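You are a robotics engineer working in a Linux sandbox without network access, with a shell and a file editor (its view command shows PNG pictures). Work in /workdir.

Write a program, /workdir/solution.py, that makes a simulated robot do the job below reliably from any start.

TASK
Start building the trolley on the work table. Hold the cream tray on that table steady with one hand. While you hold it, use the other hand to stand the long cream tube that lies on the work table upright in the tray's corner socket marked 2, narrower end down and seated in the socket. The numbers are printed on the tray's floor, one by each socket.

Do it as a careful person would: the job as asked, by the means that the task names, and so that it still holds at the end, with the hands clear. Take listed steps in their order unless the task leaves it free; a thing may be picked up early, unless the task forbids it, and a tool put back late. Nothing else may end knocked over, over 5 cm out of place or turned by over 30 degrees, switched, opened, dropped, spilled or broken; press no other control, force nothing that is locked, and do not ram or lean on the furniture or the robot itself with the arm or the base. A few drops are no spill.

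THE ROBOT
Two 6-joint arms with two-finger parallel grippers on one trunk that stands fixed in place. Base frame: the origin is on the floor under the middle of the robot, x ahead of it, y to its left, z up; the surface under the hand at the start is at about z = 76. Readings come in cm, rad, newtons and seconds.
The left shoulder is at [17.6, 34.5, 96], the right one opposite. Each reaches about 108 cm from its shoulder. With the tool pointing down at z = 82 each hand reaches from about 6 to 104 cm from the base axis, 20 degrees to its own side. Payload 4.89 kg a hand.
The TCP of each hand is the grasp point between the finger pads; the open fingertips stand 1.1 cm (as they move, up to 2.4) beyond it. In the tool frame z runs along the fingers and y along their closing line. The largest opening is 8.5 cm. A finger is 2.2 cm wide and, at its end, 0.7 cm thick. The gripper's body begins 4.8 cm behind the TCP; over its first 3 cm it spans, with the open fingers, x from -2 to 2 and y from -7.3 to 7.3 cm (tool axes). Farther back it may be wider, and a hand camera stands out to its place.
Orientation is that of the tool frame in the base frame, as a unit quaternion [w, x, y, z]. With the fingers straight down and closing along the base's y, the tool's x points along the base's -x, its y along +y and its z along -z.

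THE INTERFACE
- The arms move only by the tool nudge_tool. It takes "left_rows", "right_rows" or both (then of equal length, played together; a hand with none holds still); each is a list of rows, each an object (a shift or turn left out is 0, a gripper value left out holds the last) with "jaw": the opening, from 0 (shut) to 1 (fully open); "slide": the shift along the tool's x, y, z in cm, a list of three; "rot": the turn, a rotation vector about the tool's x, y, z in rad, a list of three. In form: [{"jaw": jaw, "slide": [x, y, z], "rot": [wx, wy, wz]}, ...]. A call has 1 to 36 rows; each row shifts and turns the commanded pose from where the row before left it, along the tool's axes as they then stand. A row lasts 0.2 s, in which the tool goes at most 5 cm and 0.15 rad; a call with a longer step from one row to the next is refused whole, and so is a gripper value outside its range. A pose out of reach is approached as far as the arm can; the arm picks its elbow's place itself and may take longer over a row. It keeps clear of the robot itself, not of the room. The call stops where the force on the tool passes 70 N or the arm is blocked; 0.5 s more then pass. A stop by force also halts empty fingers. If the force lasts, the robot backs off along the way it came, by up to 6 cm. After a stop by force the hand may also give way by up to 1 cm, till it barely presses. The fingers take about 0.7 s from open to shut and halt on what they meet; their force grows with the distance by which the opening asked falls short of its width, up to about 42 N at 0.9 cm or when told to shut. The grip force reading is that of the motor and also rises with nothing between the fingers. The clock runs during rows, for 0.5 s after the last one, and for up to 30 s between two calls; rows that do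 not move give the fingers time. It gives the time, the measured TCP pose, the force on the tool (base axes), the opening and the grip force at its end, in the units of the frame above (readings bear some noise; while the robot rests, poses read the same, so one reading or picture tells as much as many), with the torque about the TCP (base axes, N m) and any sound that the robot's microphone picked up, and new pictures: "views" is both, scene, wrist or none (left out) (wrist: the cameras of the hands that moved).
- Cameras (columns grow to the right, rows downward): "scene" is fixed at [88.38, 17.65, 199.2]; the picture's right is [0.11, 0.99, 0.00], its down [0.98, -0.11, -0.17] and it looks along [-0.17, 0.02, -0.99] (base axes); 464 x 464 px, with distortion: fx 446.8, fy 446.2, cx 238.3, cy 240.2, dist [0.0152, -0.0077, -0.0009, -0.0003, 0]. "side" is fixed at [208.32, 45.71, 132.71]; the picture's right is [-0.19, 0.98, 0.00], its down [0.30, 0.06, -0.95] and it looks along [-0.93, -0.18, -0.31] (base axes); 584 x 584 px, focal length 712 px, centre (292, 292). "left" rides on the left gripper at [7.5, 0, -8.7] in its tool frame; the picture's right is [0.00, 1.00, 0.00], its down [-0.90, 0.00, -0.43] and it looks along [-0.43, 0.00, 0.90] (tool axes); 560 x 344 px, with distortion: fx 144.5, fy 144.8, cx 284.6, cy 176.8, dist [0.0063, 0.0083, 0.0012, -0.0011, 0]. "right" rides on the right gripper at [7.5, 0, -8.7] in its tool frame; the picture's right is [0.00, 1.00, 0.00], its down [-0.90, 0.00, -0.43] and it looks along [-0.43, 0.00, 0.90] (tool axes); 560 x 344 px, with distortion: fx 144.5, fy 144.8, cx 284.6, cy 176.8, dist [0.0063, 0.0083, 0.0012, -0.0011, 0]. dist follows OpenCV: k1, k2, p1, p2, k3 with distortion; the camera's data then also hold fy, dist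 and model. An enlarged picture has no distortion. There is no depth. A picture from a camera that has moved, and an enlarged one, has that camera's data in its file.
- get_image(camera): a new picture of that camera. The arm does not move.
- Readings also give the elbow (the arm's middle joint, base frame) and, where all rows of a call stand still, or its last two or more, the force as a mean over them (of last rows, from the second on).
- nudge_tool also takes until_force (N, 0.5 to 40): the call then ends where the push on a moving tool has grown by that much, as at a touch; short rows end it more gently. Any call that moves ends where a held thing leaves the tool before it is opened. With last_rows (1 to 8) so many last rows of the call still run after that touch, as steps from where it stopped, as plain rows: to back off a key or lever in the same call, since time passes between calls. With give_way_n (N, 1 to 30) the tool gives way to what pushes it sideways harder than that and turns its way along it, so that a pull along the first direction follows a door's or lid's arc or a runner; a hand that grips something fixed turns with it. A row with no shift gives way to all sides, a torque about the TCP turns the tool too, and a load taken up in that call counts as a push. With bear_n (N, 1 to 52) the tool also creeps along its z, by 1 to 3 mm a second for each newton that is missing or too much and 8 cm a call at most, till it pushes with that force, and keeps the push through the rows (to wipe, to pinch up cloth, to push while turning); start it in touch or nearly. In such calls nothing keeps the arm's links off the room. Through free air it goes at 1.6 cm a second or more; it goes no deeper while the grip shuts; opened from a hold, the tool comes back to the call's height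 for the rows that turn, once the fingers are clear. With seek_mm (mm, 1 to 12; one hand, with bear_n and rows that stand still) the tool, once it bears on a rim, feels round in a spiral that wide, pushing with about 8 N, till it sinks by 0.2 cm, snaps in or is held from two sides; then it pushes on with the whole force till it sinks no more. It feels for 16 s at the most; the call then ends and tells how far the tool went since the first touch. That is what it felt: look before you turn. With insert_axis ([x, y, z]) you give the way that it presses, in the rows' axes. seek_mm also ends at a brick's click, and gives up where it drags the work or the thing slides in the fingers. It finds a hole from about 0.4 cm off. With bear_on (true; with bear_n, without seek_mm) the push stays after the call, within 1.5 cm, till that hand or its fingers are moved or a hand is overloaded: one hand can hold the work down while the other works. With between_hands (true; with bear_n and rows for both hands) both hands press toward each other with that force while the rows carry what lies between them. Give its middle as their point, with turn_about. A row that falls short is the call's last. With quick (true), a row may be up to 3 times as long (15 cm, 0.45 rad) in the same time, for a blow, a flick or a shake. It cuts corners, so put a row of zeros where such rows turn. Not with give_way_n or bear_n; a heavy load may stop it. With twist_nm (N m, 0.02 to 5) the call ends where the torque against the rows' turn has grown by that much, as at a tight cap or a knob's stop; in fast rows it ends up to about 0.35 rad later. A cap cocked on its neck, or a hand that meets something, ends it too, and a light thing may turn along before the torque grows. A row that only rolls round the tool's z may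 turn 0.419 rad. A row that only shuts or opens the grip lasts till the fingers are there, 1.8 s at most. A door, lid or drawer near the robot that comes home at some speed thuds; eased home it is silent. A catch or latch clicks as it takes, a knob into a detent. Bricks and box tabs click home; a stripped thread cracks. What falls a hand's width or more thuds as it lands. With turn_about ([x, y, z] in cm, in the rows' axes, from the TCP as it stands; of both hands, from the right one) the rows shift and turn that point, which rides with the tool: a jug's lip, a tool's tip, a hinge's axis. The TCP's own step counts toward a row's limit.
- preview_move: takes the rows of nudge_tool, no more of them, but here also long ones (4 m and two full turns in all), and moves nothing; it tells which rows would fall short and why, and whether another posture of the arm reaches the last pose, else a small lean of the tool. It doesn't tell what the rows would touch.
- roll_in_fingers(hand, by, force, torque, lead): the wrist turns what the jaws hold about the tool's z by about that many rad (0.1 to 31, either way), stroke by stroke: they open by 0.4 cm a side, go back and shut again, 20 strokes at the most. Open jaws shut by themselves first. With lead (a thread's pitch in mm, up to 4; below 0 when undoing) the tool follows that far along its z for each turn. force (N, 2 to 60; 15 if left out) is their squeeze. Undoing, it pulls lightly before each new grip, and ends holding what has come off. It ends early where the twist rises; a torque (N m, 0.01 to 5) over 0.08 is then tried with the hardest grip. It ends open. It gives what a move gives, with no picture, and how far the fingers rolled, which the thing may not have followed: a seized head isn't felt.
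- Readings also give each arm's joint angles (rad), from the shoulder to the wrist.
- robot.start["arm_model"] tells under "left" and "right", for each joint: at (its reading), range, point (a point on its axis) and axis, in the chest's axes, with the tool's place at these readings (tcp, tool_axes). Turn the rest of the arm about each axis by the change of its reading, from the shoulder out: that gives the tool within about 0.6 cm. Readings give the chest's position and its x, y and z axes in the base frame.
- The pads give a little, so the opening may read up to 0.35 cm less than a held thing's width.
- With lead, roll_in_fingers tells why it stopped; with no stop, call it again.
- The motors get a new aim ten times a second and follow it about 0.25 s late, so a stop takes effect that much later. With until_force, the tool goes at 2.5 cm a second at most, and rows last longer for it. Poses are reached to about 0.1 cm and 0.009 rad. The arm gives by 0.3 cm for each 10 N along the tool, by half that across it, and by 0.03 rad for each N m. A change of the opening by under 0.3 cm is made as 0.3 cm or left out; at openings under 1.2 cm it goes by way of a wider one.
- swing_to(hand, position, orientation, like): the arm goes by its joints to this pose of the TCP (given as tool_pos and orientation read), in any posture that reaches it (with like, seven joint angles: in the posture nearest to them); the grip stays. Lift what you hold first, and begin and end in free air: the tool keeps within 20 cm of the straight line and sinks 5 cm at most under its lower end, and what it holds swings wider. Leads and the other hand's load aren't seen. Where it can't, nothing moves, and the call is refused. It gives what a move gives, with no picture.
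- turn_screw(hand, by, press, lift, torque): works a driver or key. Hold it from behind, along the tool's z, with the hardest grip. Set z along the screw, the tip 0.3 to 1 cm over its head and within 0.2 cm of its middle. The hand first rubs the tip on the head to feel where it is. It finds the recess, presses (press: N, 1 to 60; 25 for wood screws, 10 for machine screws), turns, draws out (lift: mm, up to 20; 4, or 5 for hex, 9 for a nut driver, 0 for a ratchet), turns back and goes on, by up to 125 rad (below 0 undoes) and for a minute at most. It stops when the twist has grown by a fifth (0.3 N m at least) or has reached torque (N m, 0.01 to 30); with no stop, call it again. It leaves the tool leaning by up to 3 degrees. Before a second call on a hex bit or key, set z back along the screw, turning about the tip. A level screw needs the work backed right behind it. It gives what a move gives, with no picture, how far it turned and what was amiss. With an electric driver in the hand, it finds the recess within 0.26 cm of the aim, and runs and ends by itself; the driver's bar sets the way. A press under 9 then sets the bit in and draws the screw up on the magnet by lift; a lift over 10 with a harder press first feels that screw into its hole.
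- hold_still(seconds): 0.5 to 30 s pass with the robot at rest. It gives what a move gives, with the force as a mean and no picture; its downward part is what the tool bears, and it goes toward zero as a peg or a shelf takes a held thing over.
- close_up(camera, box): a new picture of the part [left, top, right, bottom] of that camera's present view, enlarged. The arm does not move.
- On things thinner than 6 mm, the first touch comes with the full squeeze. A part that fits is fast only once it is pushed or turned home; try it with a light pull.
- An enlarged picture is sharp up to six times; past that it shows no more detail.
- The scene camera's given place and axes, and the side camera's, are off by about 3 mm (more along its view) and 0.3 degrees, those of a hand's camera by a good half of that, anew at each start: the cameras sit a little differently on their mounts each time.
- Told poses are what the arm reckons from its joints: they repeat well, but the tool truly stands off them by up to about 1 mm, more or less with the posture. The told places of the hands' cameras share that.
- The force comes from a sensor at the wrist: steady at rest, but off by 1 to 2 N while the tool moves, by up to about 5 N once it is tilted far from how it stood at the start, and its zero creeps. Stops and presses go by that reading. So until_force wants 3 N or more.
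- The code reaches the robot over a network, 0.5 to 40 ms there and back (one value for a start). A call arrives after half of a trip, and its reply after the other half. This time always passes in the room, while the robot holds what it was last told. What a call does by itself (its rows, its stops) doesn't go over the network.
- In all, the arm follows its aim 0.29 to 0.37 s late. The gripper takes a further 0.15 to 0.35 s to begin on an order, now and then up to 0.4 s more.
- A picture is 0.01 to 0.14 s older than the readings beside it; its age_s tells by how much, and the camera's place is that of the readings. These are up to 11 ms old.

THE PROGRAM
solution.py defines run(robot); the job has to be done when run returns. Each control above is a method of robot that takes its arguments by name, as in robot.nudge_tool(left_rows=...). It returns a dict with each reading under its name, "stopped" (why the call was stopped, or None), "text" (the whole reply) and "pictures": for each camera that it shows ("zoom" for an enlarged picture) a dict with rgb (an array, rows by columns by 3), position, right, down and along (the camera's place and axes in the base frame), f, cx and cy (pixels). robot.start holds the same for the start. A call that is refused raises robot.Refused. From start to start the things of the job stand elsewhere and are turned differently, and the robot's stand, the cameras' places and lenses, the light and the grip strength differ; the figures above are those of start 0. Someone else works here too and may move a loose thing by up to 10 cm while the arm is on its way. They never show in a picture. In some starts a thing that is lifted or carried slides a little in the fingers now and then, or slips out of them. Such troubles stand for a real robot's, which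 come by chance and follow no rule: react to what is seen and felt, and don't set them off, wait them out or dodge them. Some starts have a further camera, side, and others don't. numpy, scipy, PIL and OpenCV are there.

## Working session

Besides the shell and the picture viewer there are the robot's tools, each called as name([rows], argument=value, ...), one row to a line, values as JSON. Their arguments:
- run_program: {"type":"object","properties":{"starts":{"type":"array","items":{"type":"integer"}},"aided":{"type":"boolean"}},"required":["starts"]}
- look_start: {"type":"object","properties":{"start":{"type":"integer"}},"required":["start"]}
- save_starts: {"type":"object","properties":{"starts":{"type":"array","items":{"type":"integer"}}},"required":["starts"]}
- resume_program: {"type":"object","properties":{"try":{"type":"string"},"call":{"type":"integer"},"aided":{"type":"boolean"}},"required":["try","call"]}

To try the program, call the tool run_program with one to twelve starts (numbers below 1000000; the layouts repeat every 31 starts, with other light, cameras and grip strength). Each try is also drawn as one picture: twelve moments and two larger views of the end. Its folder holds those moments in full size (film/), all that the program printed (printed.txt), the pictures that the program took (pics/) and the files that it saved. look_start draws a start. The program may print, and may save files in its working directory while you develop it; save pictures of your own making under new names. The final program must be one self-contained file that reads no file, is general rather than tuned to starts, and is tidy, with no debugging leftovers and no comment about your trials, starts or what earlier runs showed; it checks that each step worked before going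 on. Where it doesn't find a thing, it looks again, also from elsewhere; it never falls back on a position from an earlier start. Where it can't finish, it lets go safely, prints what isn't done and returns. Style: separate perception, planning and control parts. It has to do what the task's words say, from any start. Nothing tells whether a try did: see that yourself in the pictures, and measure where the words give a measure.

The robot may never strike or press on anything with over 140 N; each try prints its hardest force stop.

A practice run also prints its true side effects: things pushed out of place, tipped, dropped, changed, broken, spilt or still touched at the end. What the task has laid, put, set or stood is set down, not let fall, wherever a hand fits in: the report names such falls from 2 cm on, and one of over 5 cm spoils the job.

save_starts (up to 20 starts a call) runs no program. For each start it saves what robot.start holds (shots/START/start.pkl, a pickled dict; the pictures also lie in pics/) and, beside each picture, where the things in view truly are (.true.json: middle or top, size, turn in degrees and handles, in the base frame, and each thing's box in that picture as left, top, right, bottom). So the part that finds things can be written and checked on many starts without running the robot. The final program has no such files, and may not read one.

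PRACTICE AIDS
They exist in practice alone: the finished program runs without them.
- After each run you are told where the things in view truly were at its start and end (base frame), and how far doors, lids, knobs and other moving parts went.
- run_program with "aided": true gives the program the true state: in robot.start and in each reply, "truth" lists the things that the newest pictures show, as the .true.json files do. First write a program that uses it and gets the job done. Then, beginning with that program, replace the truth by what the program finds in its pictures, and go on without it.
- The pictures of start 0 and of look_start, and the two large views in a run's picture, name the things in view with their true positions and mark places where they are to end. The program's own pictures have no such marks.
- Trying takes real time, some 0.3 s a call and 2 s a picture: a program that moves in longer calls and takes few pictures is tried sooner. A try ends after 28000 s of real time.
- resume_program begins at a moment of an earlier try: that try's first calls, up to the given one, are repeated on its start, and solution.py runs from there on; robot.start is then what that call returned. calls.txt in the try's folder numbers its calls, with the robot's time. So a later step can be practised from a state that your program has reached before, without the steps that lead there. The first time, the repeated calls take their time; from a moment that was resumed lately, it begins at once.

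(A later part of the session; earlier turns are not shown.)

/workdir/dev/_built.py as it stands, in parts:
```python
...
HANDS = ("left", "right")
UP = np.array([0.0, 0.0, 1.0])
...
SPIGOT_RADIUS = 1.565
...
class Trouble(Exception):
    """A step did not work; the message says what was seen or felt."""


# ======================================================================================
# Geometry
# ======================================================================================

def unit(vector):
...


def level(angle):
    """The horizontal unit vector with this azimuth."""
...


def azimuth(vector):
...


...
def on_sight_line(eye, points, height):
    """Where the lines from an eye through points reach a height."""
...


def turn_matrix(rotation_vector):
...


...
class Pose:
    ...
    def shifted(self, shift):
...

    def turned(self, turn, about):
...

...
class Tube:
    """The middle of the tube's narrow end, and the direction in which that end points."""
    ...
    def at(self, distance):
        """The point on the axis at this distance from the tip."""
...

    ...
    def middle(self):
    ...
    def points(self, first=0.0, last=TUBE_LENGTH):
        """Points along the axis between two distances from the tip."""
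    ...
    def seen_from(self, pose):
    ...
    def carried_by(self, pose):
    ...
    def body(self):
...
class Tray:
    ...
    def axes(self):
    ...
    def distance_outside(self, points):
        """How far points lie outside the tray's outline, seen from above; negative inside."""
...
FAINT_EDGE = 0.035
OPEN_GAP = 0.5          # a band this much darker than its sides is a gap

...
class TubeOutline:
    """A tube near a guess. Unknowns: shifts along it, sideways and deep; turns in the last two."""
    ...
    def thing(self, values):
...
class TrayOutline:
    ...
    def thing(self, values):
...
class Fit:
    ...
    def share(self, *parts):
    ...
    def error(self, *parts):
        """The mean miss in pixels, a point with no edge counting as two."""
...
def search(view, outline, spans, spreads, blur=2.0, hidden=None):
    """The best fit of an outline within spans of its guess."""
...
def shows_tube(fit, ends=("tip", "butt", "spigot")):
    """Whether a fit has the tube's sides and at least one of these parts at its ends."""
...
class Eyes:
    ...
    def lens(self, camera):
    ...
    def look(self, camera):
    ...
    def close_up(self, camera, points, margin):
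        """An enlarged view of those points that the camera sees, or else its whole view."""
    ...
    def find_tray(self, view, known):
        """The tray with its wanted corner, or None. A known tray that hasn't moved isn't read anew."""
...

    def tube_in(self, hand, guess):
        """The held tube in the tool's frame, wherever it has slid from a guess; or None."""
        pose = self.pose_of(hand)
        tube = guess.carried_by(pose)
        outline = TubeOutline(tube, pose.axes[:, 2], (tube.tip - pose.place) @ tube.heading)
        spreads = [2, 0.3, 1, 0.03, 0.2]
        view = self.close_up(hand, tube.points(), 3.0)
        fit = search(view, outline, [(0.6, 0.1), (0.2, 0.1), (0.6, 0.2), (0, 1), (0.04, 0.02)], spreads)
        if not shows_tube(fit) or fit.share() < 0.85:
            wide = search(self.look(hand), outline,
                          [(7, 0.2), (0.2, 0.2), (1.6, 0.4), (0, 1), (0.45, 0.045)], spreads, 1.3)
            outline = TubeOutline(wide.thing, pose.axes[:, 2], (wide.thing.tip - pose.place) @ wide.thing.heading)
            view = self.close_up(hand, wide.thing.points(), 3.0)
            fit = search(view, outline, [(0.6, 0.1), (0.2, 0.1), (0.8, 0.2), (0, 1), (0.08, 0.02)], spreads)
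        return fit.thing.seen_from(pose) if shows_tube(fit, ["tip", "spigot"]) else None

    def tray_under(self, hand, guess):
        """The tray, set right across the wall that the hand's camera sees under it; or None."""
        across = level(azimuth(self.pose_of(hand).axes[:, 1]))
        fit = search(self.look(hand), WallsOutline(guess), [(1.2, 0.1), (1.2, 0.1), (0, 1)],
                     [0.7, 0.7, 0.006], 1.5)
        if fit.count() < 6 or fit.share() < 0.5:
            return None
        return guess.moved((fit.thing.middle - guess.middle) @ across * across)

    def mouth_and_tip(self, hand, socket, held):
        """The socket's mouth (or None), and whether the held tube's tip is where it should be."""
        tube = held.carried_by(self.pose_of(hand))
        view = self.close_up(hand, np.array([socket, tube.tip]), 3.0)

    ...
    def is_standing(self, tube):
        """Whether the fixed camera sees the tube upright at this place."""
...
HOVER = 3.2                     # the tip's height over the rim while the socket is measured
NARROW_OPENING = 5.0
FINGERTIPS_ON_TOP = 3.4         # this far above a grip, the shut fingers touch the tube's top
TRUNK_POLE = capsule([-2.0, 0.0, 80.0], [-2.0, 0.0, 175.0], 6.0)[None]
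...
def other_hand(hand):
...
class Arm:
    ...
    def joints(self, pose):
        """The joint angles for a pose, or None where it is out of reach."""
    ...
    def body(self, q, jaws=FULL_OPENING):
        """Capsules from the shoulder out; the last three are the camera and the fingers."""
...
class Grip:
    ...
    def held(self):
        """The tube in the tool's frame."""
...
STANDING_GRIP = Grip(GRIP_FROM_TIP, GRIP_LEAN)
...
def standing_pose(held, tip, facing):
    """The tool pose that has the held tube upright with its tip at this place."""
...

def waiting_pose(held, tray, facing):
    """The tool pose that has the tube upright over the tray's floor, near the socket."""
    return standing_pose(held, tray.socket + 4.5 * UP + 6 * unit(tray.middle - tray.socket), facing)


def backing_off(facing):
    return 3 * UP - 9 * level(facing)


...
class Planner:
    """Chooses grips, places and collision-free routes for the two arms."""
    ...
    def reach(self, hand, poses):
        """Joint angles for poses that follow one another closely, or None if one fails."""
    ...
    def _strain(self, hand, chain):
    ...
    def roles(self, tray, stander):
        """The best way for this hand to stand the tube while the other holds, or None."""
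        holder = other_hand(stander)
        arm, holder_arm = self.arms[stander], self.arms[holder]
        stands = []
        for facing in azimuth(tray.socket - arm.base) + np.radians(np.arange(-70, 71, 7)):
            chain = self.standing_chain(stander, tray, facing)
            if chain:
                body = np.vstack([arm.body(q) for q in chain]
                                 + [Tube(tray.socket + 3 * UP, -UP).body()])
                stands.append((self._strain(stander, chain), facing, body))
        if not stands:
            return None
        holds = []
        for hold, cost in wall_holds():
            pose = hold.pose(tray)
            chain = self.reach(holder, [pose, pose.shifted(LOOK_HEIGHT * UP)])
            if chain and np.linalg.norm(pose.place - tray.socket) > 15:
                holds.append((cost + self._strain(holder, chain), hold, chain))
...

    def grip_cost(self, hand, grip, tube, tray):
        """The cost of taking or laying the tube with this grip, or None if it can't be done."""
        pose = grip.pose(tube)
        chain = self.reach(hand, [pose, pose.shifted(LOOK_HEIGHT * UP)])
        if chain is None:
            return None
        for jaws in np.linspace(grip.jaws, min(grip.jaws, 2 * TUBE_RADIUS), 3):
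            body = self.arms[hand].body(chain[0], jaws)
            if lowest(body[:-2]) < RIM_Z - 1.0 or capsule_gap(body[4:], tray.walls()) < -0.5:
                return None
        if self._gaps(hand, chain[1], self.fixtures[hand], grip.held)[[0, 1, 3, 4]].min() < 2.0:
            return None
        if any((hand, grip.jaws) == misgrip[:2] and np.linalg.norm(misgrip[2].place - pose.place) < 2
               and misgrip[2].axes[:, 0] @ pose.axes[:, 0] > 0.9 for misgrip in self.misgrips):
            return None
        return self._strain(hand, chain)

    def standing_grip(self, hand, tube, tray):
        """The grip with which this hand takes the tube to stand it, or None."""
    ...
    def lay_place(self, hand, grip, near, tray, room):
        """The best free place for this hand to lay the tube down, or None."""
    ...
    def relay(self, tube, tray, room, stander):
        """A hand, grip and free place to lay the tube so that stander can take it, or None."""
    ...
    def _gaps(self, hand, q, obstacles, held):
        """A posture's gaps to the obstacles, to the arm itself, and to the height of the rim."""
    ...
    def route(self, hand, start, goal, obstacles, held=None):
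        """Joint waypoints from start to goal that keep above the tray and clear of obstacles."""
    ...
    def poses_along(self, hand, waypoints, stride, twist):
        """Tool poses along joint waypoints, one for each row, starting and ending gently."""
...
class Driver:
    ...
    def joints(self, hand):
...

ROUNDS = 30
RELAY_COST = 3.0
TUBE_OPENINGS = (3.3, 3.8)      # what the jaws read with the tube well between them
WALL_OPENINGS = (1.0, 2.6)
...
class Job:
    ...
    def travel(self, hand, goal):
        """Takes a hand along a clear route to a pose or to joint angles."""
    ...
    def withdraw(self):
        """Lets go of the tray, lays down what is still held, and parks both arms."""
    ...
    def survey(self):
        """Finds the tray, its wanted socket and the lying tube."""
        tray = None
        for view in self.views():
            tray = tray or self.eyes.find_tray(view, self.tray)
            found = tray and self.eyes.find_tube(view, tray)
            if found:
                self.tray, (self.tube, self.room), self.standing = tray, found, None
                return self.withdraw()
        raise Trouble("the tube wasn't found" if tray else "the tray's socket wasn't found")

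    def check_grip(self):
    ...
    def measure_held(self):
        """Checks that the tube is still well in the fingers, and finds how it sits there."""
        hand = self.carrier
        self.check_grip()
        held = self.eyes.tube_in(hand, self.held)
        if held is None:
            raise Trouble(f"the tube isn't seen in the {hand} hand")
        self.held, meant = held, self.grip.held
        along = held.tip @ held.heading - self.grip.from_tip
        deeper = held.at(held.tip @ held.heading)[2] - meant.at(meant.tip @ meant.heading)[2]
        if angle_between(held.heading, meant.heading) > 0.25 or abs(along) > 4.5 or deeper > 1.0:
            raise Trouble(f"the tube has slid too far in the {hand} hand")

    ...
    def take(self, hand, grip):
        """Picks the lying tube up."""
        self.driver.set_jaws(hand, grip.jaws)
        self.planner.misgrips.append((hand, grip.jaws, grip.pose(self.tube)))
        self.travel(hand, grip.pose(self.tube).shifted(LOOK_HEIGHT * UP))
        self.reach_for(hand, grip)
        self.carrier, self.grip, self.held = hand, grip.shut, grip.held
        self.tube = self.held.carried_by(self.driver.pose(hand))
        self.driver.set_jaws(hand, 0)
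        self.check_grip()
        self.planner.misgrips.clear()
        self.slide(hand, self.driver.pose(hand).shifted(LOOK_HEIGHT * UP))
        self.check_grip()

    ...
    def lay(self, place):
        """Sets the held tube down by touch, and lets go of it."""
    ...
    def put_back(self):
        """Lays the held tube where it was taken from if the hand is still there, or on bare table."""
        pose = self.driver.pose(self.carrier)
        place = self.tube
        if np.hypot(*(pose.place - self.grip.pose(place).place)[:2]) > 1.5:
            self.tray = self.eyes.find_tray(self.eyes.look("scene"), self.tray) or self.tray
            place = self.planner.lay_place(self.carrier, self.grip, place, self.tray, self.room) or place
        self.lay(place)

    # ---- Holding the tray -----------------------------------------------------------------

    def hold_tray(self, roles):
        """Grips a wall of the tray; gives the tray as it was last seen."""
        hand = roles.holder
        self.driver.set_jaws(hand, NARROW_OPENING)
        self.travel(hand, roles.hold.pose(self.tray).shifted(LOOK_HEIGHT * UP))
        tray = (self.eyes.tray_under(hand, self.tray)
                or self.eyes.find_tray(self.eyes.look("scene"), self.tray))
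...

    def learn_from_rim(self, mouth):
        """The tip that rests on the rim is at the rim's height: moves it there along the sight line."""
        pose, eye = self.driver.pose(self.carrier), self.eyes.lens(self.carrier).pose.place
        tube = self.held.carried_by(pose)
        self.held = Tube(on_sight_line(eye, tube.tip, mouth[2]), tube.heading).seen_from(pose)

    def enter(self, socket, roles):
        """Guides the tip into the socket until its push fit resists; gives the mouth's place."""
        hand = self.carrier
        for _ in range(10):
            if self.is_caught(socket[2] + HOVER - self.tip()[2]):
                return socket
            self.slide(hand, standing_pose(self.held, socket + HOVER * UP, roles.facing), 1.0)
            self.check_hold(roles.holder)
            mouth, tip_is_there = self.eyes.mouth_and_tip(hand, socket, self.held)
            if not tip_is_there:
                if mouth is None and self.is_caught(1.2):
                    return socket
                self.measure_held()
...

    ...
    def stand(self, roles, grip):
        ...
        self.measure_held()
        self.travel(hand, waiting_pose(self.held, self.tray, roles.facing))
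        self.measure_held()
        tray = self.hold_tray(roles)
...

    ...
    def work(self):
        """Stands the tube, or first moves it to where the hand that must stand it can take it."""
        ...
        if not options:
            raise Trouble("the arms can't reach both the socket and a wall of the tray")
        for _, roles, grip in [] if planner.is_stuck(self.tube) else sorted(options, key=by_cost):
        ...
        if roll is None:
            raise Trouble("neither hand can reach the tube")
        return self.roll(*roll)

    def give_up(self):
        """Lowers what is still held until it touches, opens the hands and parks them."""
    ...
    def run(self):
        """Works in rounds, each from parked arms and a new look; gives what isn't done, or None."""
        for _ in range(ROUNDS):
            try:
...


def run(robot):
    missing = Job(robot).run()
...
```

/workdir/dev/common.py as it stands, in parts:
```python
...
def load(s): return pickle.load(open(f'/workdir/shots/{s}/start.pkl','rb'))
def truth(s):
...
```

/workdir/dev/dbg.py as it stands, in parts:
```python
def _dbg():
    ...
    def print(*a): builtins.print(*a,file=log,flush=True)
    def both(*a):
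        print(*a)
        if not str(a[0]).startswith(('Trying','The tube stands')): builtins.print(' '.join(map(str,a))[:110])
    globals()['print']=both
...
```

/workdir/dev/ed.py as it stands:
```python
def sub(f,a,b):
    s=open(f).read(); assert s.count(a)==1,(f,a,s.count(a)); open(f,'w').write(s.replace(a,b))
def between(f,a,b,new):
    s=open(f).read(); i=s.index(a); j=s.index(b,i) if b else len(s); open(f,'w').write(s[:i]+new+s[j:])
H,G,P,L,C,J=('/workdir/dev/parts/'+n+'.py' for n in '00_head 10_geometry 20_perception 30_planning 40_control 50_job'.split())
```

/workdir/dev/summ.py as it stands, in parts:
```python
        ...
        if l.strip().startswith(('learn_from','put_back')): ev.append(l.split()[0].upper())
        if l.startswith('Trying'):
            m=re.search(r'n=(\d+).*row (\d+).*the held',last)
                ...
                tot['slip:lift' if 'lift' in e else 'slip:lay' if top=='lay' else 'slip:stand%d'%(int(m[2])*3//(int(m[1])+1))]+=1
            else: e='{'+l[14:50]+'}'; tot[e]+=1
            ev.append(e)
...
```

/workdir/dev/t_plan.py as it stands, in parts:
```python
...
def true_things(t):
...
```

```bash
cd /workdir/dev; cp -r parts /tmp/parts_before_raise; cat > /tmp/e.py <<'EOF'
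from ed import *
sub(H,'''    """A step did not work; the message says what was seen or felt."""
''','''    """A step did not work; the message says what was seen or felt."""


class DeadEnd(Trouble):
    """There is nothing to try as things lie."""
''')
between(P,'''    def tube_in(''','''    def tray_under(''','''    def tube_in(self, hand, guess):
        """The held tube in the tool's frame, wherever it has slid from a guess; or None."""
        pose = self.pose_of(hand)

        def gripped(tube):
            return TubeOutline(tube, pose.axes[:, 2], (tube.tip - pose.place) @ tube.heading)

        before = guess.carried_by(pose)
        close = [(0.6, 0.1), (0.2, 0.1), (0.8, 0.2), (0, 1), (0.08, 0.02)]
        far = [(7, 0.2), (0.2, 0.2), (1.6, 0.4), (0, 1), (0.45, 0.045)]
        spreads = [2, 0.3, 1, 0.03, 0.2]
        view = self.close_up(hand, before.points(), 3.0)
        fit = search(view, gripped(before), close, spreads)
        if not shows_tube(fit) or fit.share() < 0.85:
            rough = search(self.look(hand), gripped(before), far, spreads, 1.3).thing
            view = self.close_up(hand, rough.points(), 3.0)
            fit = search(view, gripped(rough), close, spreads)
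        if not shows_tube(fit, ["tip", "spigot"]):
            return None
        if fit.error("body", "spigot") > CRISP:
            # The glossy sides mirror a bright background, so the tube looks too thin and too far.
            # Where a swing about the grip explains the tip's place, that is believed instead.
            swung = search(view, gripped(before), [(0, 1), (0.2, 0.1), (0, 1), (0, 1), (0.4, 0.004)],
                           [0.01, 0.3, 0.01, 0.03, 0.2])
            if swung.share("tip") > 0.7 and np.linalg.norm(swung.thing.tip - fit.thing.tip) < 1.4:
                fit = swung
        return fit.thing.seen_from(pose)

''')
sub(P,'''OPEN_GAP = 0.5 ''','''CRISP = 0.15            # the mean miss, in pixels, of an outline on sharp edges
OPEN_GAP = 0.5 ''')
between(L,'def waiting_pose','def backing_off','''def tilted_pose(held, tip, facing, toward, tilt):
    """The same, but with the tube's upper end tilted toward a direction."""
    return standing_pose(held, tip, facing).turned(turn_matrix(tilt * np.cross(UP, toward)), tip)


def waiting_pose(held, tray, facing):
    """The tool pose that has the tube near the socket, leaning in over the tray."""
    inward = unit(tray.middle - tray.socket)
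    return tilted_pose(held, tray.socket + 4 * UP + 6 * inward, facing, inward, WAITING_TILT)


''')
sub(L,'''NARROW_OPENING = 5.0
''','''WAITING_TILT = np.radians(15)
NARROW_OPENING = 5.0
''')
sub(L,'''                body = np.vstack([arm.body(q) for q in chain]
                                 + [Tube(tray.socket + 3 * UP, -UP).body()])
''','''                body = np.vstack([arm.body(q) for q in chain] + [
                    STANDING_GRIP.held.carried_by(arm.pose(q)).body() for q in chain[1:3]])
''')
sub(L,'''    def grip_cost(self''','''    def raising_poses(self, hand, held, tray, facing):
        """A lying and an upright pose between which the tube is raised; none if out of reach.

        They lie so that the tray would catch the tube, which rolls far on the bare table.
        """
        ahead = level(facing)
        waiting = held.carried_by(waiting_pose(held, tray, facing)).tip
        options = []
        for dx, dy, tilt in itertools.product(np.arange(-21, 22, 3), np.arange(-21, 22, 3), (90, 70, 50)):
            spot = tray.middle + [dx, dy, 3.0]
            outside = tray.distance_outside(spot + np.array([[0], [12], [24]]) * ahead)
            poses = [tilted_pose(held, spot - 6 * ahead + 2 * UP, facing, ahead, np.radians(tilt)),
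                     standing_pose(held, spot, facing)]
            options.append((np.maximum(outside + [8, 10, 4], 0).sum() + (90 - tilt) / 5
                            + 0.25 * np.linalg.norm(spot - waiting), poses))
        for _, poses in sorted(options, key=by_cost):
            chain = self.reach(hand, poses)
            if chain and self._strain(hand, chain) < 2.5 and all(
                    self._gaps(hand, q, self.fixtures[hand], held).min() > 2 for q in chain):
                return poses
        return []

    def grip_cost(self''')
sub(J,'''        self.carrier, self.grip, self.held = hand, grip.shut, grip.held
        self.tube = self.held.carried_by(self.driver.pose(hand))
''','''        if grip.skew:
            self.tube = grip.held.carried_by(self.driver.pose(hand))
        self.carrier, self.grip = hand, grip.shut
        self.held = self.tube.seen_from(self.driver.pose(hand))
''')
sub(J,'''        self.travel(hand, waiting_pose(self.held, self.tray, roles.facing))
''','''        for pose in self.planner.raising_poses(hand, self.held, self.tray, roles.facing):
            self.travel(hand, pose)
        self.travel(hand, waiting_pose(self.held, self.tray, roles.facing))
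''')
between(J,'''        pose = self.driver.pose(self.carrier)
        place = self.tube''','''    # ---- Holding the tray''','''        hand, place = self.carrier, self.tube
        pose = self.driver.pose(hand)
        if np.hypot(*(pose.place - self.grip.pose(place).place)[:2]) > 1.5:
            self.tray = self.eyes.find_tray(self.eyes.look("scene"), self.tray) or self.tray
            place = self.planner.lay_place(hand, self.grip, place, self.tray, self.room) or place
        if self.held.carried_by(pose).heading[2] < -0.8:
            facing = azimuth(pose.axes[:, 2])
            for lowered in self.planner.raising_poses(hand, self.held, self.tray, facing)[::-1]:
                with contextlib.suppress(Trouble):
                    self.travel(hand, lowered)
                self.check_grip()
        self.lay(place)

''')
sub(J,'''> 0.25 or abs(along)''','''> 0.36 or abs(along)''')
between(J,'''    def learn_from_rim''','''    def enter(''','''    def learn_from_rim(self, mouth):
        """A tip that rests on the rim is at the rim's height: moves it there along the sight line."""
        pose, eye = self.driver.pose(self.carrier), self.eyes.lens(self.carrier).pose.place
        tube = self.held.carried_by(pose)
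        edge = tube.tip + SPIGOT_RADIUS * level(azimuth(eye - tube.tip))
        tip = tube.tip + on_sight_line(eye, edge, mouth[2]) - edge
        self.held = Tube(tip, unit(tip - tube.at(self.grip.from_tip))).seen_from(pose)

''')
sub(J,'''raise Trouble("the tube wasn't found" if''','''raise DeadEnd("the tube wasn't found" if''')
sub(J,'''raise Trouble("the arms can't reach both''','''raise DeadEnd("the arms can't reach both''')
sub(J,'''raise Trouble("neither hand''','''raise DeadEnd("neither hand''')
between(J,'''        for _ in range(ROUNDS):''','''def run(robot)''','''        dead_ends = 0
        for _ in range(ROUNDS):
            try:
                self.withdraw()
                if self.standing and self.eyes.is_standing(self.standing):
                    return None if self.seated else "the tube stands in the socket, but not home"
                self.survey()
                self.work()
            except (Trouble, self.refused) as trouble:
                print(f"Trouble: {trouble}.")
                dead_ends = dead_ends + 1 if isinstance(trouble, DeadEnd) else 0
                if dead_ends == DEAD_ENDS:
                    break
        self.give_up()
        return "the tube isn't seen standing in the socket"


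''')
sub(J,'ROUNDS = 30\n','ROUNDS = 30\nDEAD_ENDS = 3                   # so many in a row end the job\n')
EOF
python - < /tmp/e.py; sed -i "s/'Trying'/'Trouble'/" dbg.py; sed -i "s/l.startswith('Trying')/l.startswith(('Trying','Trouble'))/; s/l\[14:50\]/l.split(': ')[1][:36]/" summ.py
cat > t_plan4.py <<'EOF'
from viz import *
class Free:
    def around(self,p): return np.minimum(p[...,0]-self.edge,30)
for s in range(31):
    d=load(s); Pl=Planner(d); tray,tube=true_things(truth(s))
    R=Free(); R.edge=tube.middle[0]-22
    t0=time.time(); opts=[]
    for h in HANDS:
        r=Pl.roles(tray,h)
        if r: g=Pl.standing_grip(h,tube,tray); opts.append((r.cost+(0 if g else RELAY_COST),r,g))
    _,r,g=min(opts,key=lambda e:e[0]); line=f'{s} {r.stander} c{r.cost:.1f} f{np.degrees(r.facing):.0f}'
    def go(h,a,b,held):
        A=Pl.arms[h]; o=other_hand(h)
        w=Pl.route(h,A.joints(a),A.joints(b),Pl.arms[o].body(Pl.arms[o].park),held)
        ps=Pl.poses_along(h,w,3.0,0.1)
        return f' [wp {len(w)} rows {len(ps)} zmax {max(p.place[2] for p in ps):.0f}]'
    if not g:
        h,g,pl=Pl.relay(tube,tray,R,r.stander)
        line+=f' relay {np.degrees(azimuth(pl.heading)):.0f}'; tube=pl; g=STANDING_GRIP
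    way=Pl.raising_poses(r.stander,g.held,tray,r.facing)
    if way:
        a,b=(g.held.carried_by(p) for p in way); line+=f' elev {np.degrees(np.arcsin(-a.heading[2])):.0f} out {tray.distance_outside(b.tip+np.array([[0],[12],[24]])*level(r.facing)).round()} to {np.linalg.norm(b.tip-tray.socket):.0f}'
    ps=[g.pose(tube).shifted(9*UP)]+way+[waiting_pose(g.held,tray,r.facing)]
    for a,b in zip(ps,ps[1:]): line+=go(r.stander,a,b,g.held)
    print(line,f'{time.time()-t0:.1f}s')
EOF
python t_plan4.py
```

```text
0 left c5.0 f-45 relay 90 elev 20 out [-12. -14.  -5.] to 31 [wp 25 rows 18 zmax 91] [wp 25 rows 15 zmax 96] [wp 25 rows 10 zmax 96] 2.2s
1 left c1.7 f-49 relay -90 elev 0 out [-18. -14.  -4.] to 30 [wp 4 rows 34 zmax 96] [wp 25 rows 18 zmax 96] [wp 25 rows 9 zmax 96] 1.8s
2 left c0.5 f24 relay -90 elev 0 out [-10. -12.  -4.] to 20 [wp 25 rows 26 zmax 88] [wp 25 rows 18 zmax 96] [wp 25 rows 6 zmax 96] 1.5s
3 left c0.8 f16 relay -90 elev 0 out [ -8. -17.  -9.] to 33 [wp 25 rows 21 zmax 88] [wp 25 rows 18 zmax 96] [wp 25 rows 11 zmax 96] 1.8s
4 left c4.1 f-2 relay 90 elev 0 out [-12. -17.  -9.] to 36 [wp 25 rows 19 zmax 88] [wp 25 rows 18 zmax 96] [wp 25 rows 11 zmax 96] 2.5s
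5 right c0.4 f26 elev 20 out [ -8. -14.  -5.] to 26 [wp 25 rows 14 zmax 91] [wp 25 rows 15 zmax 96] [wp 25 rows 9 zmax 96] 0.5s
6 left c2.7 f-22 relay 90 elev 0 out [-14. -16.  -5.] to 32 [wp 25 rows 16 zmax 88] [wp 25 rows 18 zmax 96] [wp 25 rows 10 zmax 96] 1.8sTraceback (most recent call last):
  File "/workdir/dev/t_plan4.py", line 11, in <module>
    _,r,g=min(opts,key=lambda e:e[0]); line=f'{s} {r.stander} c{r.cost:.1f} f{np.degrees(r.facing):.0f}'
          ~~~^^^^^^^^^^^^^^^^^^^^^^^^
ValueError: min() iterable argument is empty
```

```bash
cd /workdir/dev; ls; ls parts; wc -l parts/*; cat ed.py; cat build.py; cat t_plan4.py
```

```text
_built.py
build.py
col.py
common.py
dbg.py
dbg2.py
ed.py
exp1.py
exp2.py
exp3.py
exp4.py
exp5.py
exp6.py
feas.py
kin0.py
meas.py
parts
pr.py
summ.py
t_dig.py
t_inhand.py
t_mc.py
t_off.py
t_plan.py
t_plan2.py
t_plan3.py
t_plan4.py
t_ring.py
t_rough.py
t_rough_lib.py
t_seat.py
t_wrist.py
viz.py
00_head.py
10_geometry.py
20_perception.py
30_planning.py
40_control.py
50_job.py
   42 parts/00_head.py
  196 parts/10_geometry.py
  638 parts/20_perception.py
  490 parts/30_planning.py
   58 parts/40_control.py
  366 parts/50_job.py
 1790 total
def sub(f,a,b):
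    s=open(f).read(); assert s.count(a)==1,(f,a,s.count(a)); open(f,'w').write(s.replace(a,b))
def between(f,a,b,new):
    s=open(f).read(); i=s.index(a); j=s.index(b,i) if b else len(s); open(f,'w').write(s[:i]+new+s[j:])
H,G,P,L,C,J=('/workdir/dev/parts/'+n+'.py' for n in '00_head 10_geometry 20_perception 30_planning 40_control 50_job'.split())
import sys,glob
def source(skip=(),extra=''):
    return ''.join(open(f).read() for f in sorted(glob.glob('/workdir/dev/parts/*.py')) if not any(k in f for k in skip))+extra
def module(skip=()):
    import types
    src=source(skip); open('/workdir/dev/_built.py','w').write(src)
    import importlib,_built; importlib.reload(_built); return _built
if __name__=='__main__':
    extra=''.join('\n\n'+open(f).read() for f in sys.argv[1:])
    open('/workdir/solution.py','w').write(source(extra=extra))
from viz import *
class Free:
    def around(self,p): return np.minimum(p[...,0]-self.edge,30)
for s in range(31):
    d=load(s); Pl=Planner(d); tray,tube=true_things(truth(s))
    R=Free(); R.edge=tube.middle[0]-22
    t0=time.time(); opts=[]
    for h in HANDS:
        r=Pl.roles(tray,h)
        if r: g=Pl.standing_grip(h,tube,tray); opts.append((r.cost+(0 if g else RELAY_COST),r,g))
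    _,r,g=min(opts,key=lambda e:e[0]); line=f'{s} {r.stander} c{r.cost:.1f} f{np.degrees(r.facing):.0f}'
    def go(h,a,b,held):
        A=Pl.arms[h]; o=other_hand(h)
        w=Pl.route(h,A.joints(a),A.joints(b),Pl.arms[o].body(Pl.arms[o].park),held)
        ps=Pl.poses_along(h,w,3.0,0.1)
        return f' [wp {len(w)} rows {len(ps)} zmax {max(p.place[2] for p in ps):.0f}]'
    if not g:
        h,g,pl=Pl.relay(tube,tray,R,r.stander)
        line+=f' relay {np.degrees(azimuth(pl.heading)):.0f}'; tube=pl; g=STANDING_GRIP
    way=Pl.raising_poses(r.stander,g.held,tray,r.facing)
    if way:
        a,b=(g.held.carried_by(p) for p in way); line+=f' elev {np.degrees(np.arcsin(-a.heading[2])):.0f} out {tray.distance_outside(b.tip+np.array([[0],[12],[24]])*level(r.facing)).round()} to {np.linalg.norm(b.tip-tray.socket):.0f}'
    ps=[g.pose(tube).shifted(9*UP)]+way+[waiting_pose(g.held,tray,r.facing)]
    for a,b in zip(ps,ps[1:]): line+=go(r.stander,a,b,g.held)
    print(line,f'{time.time()-t0:.1f}s')
```

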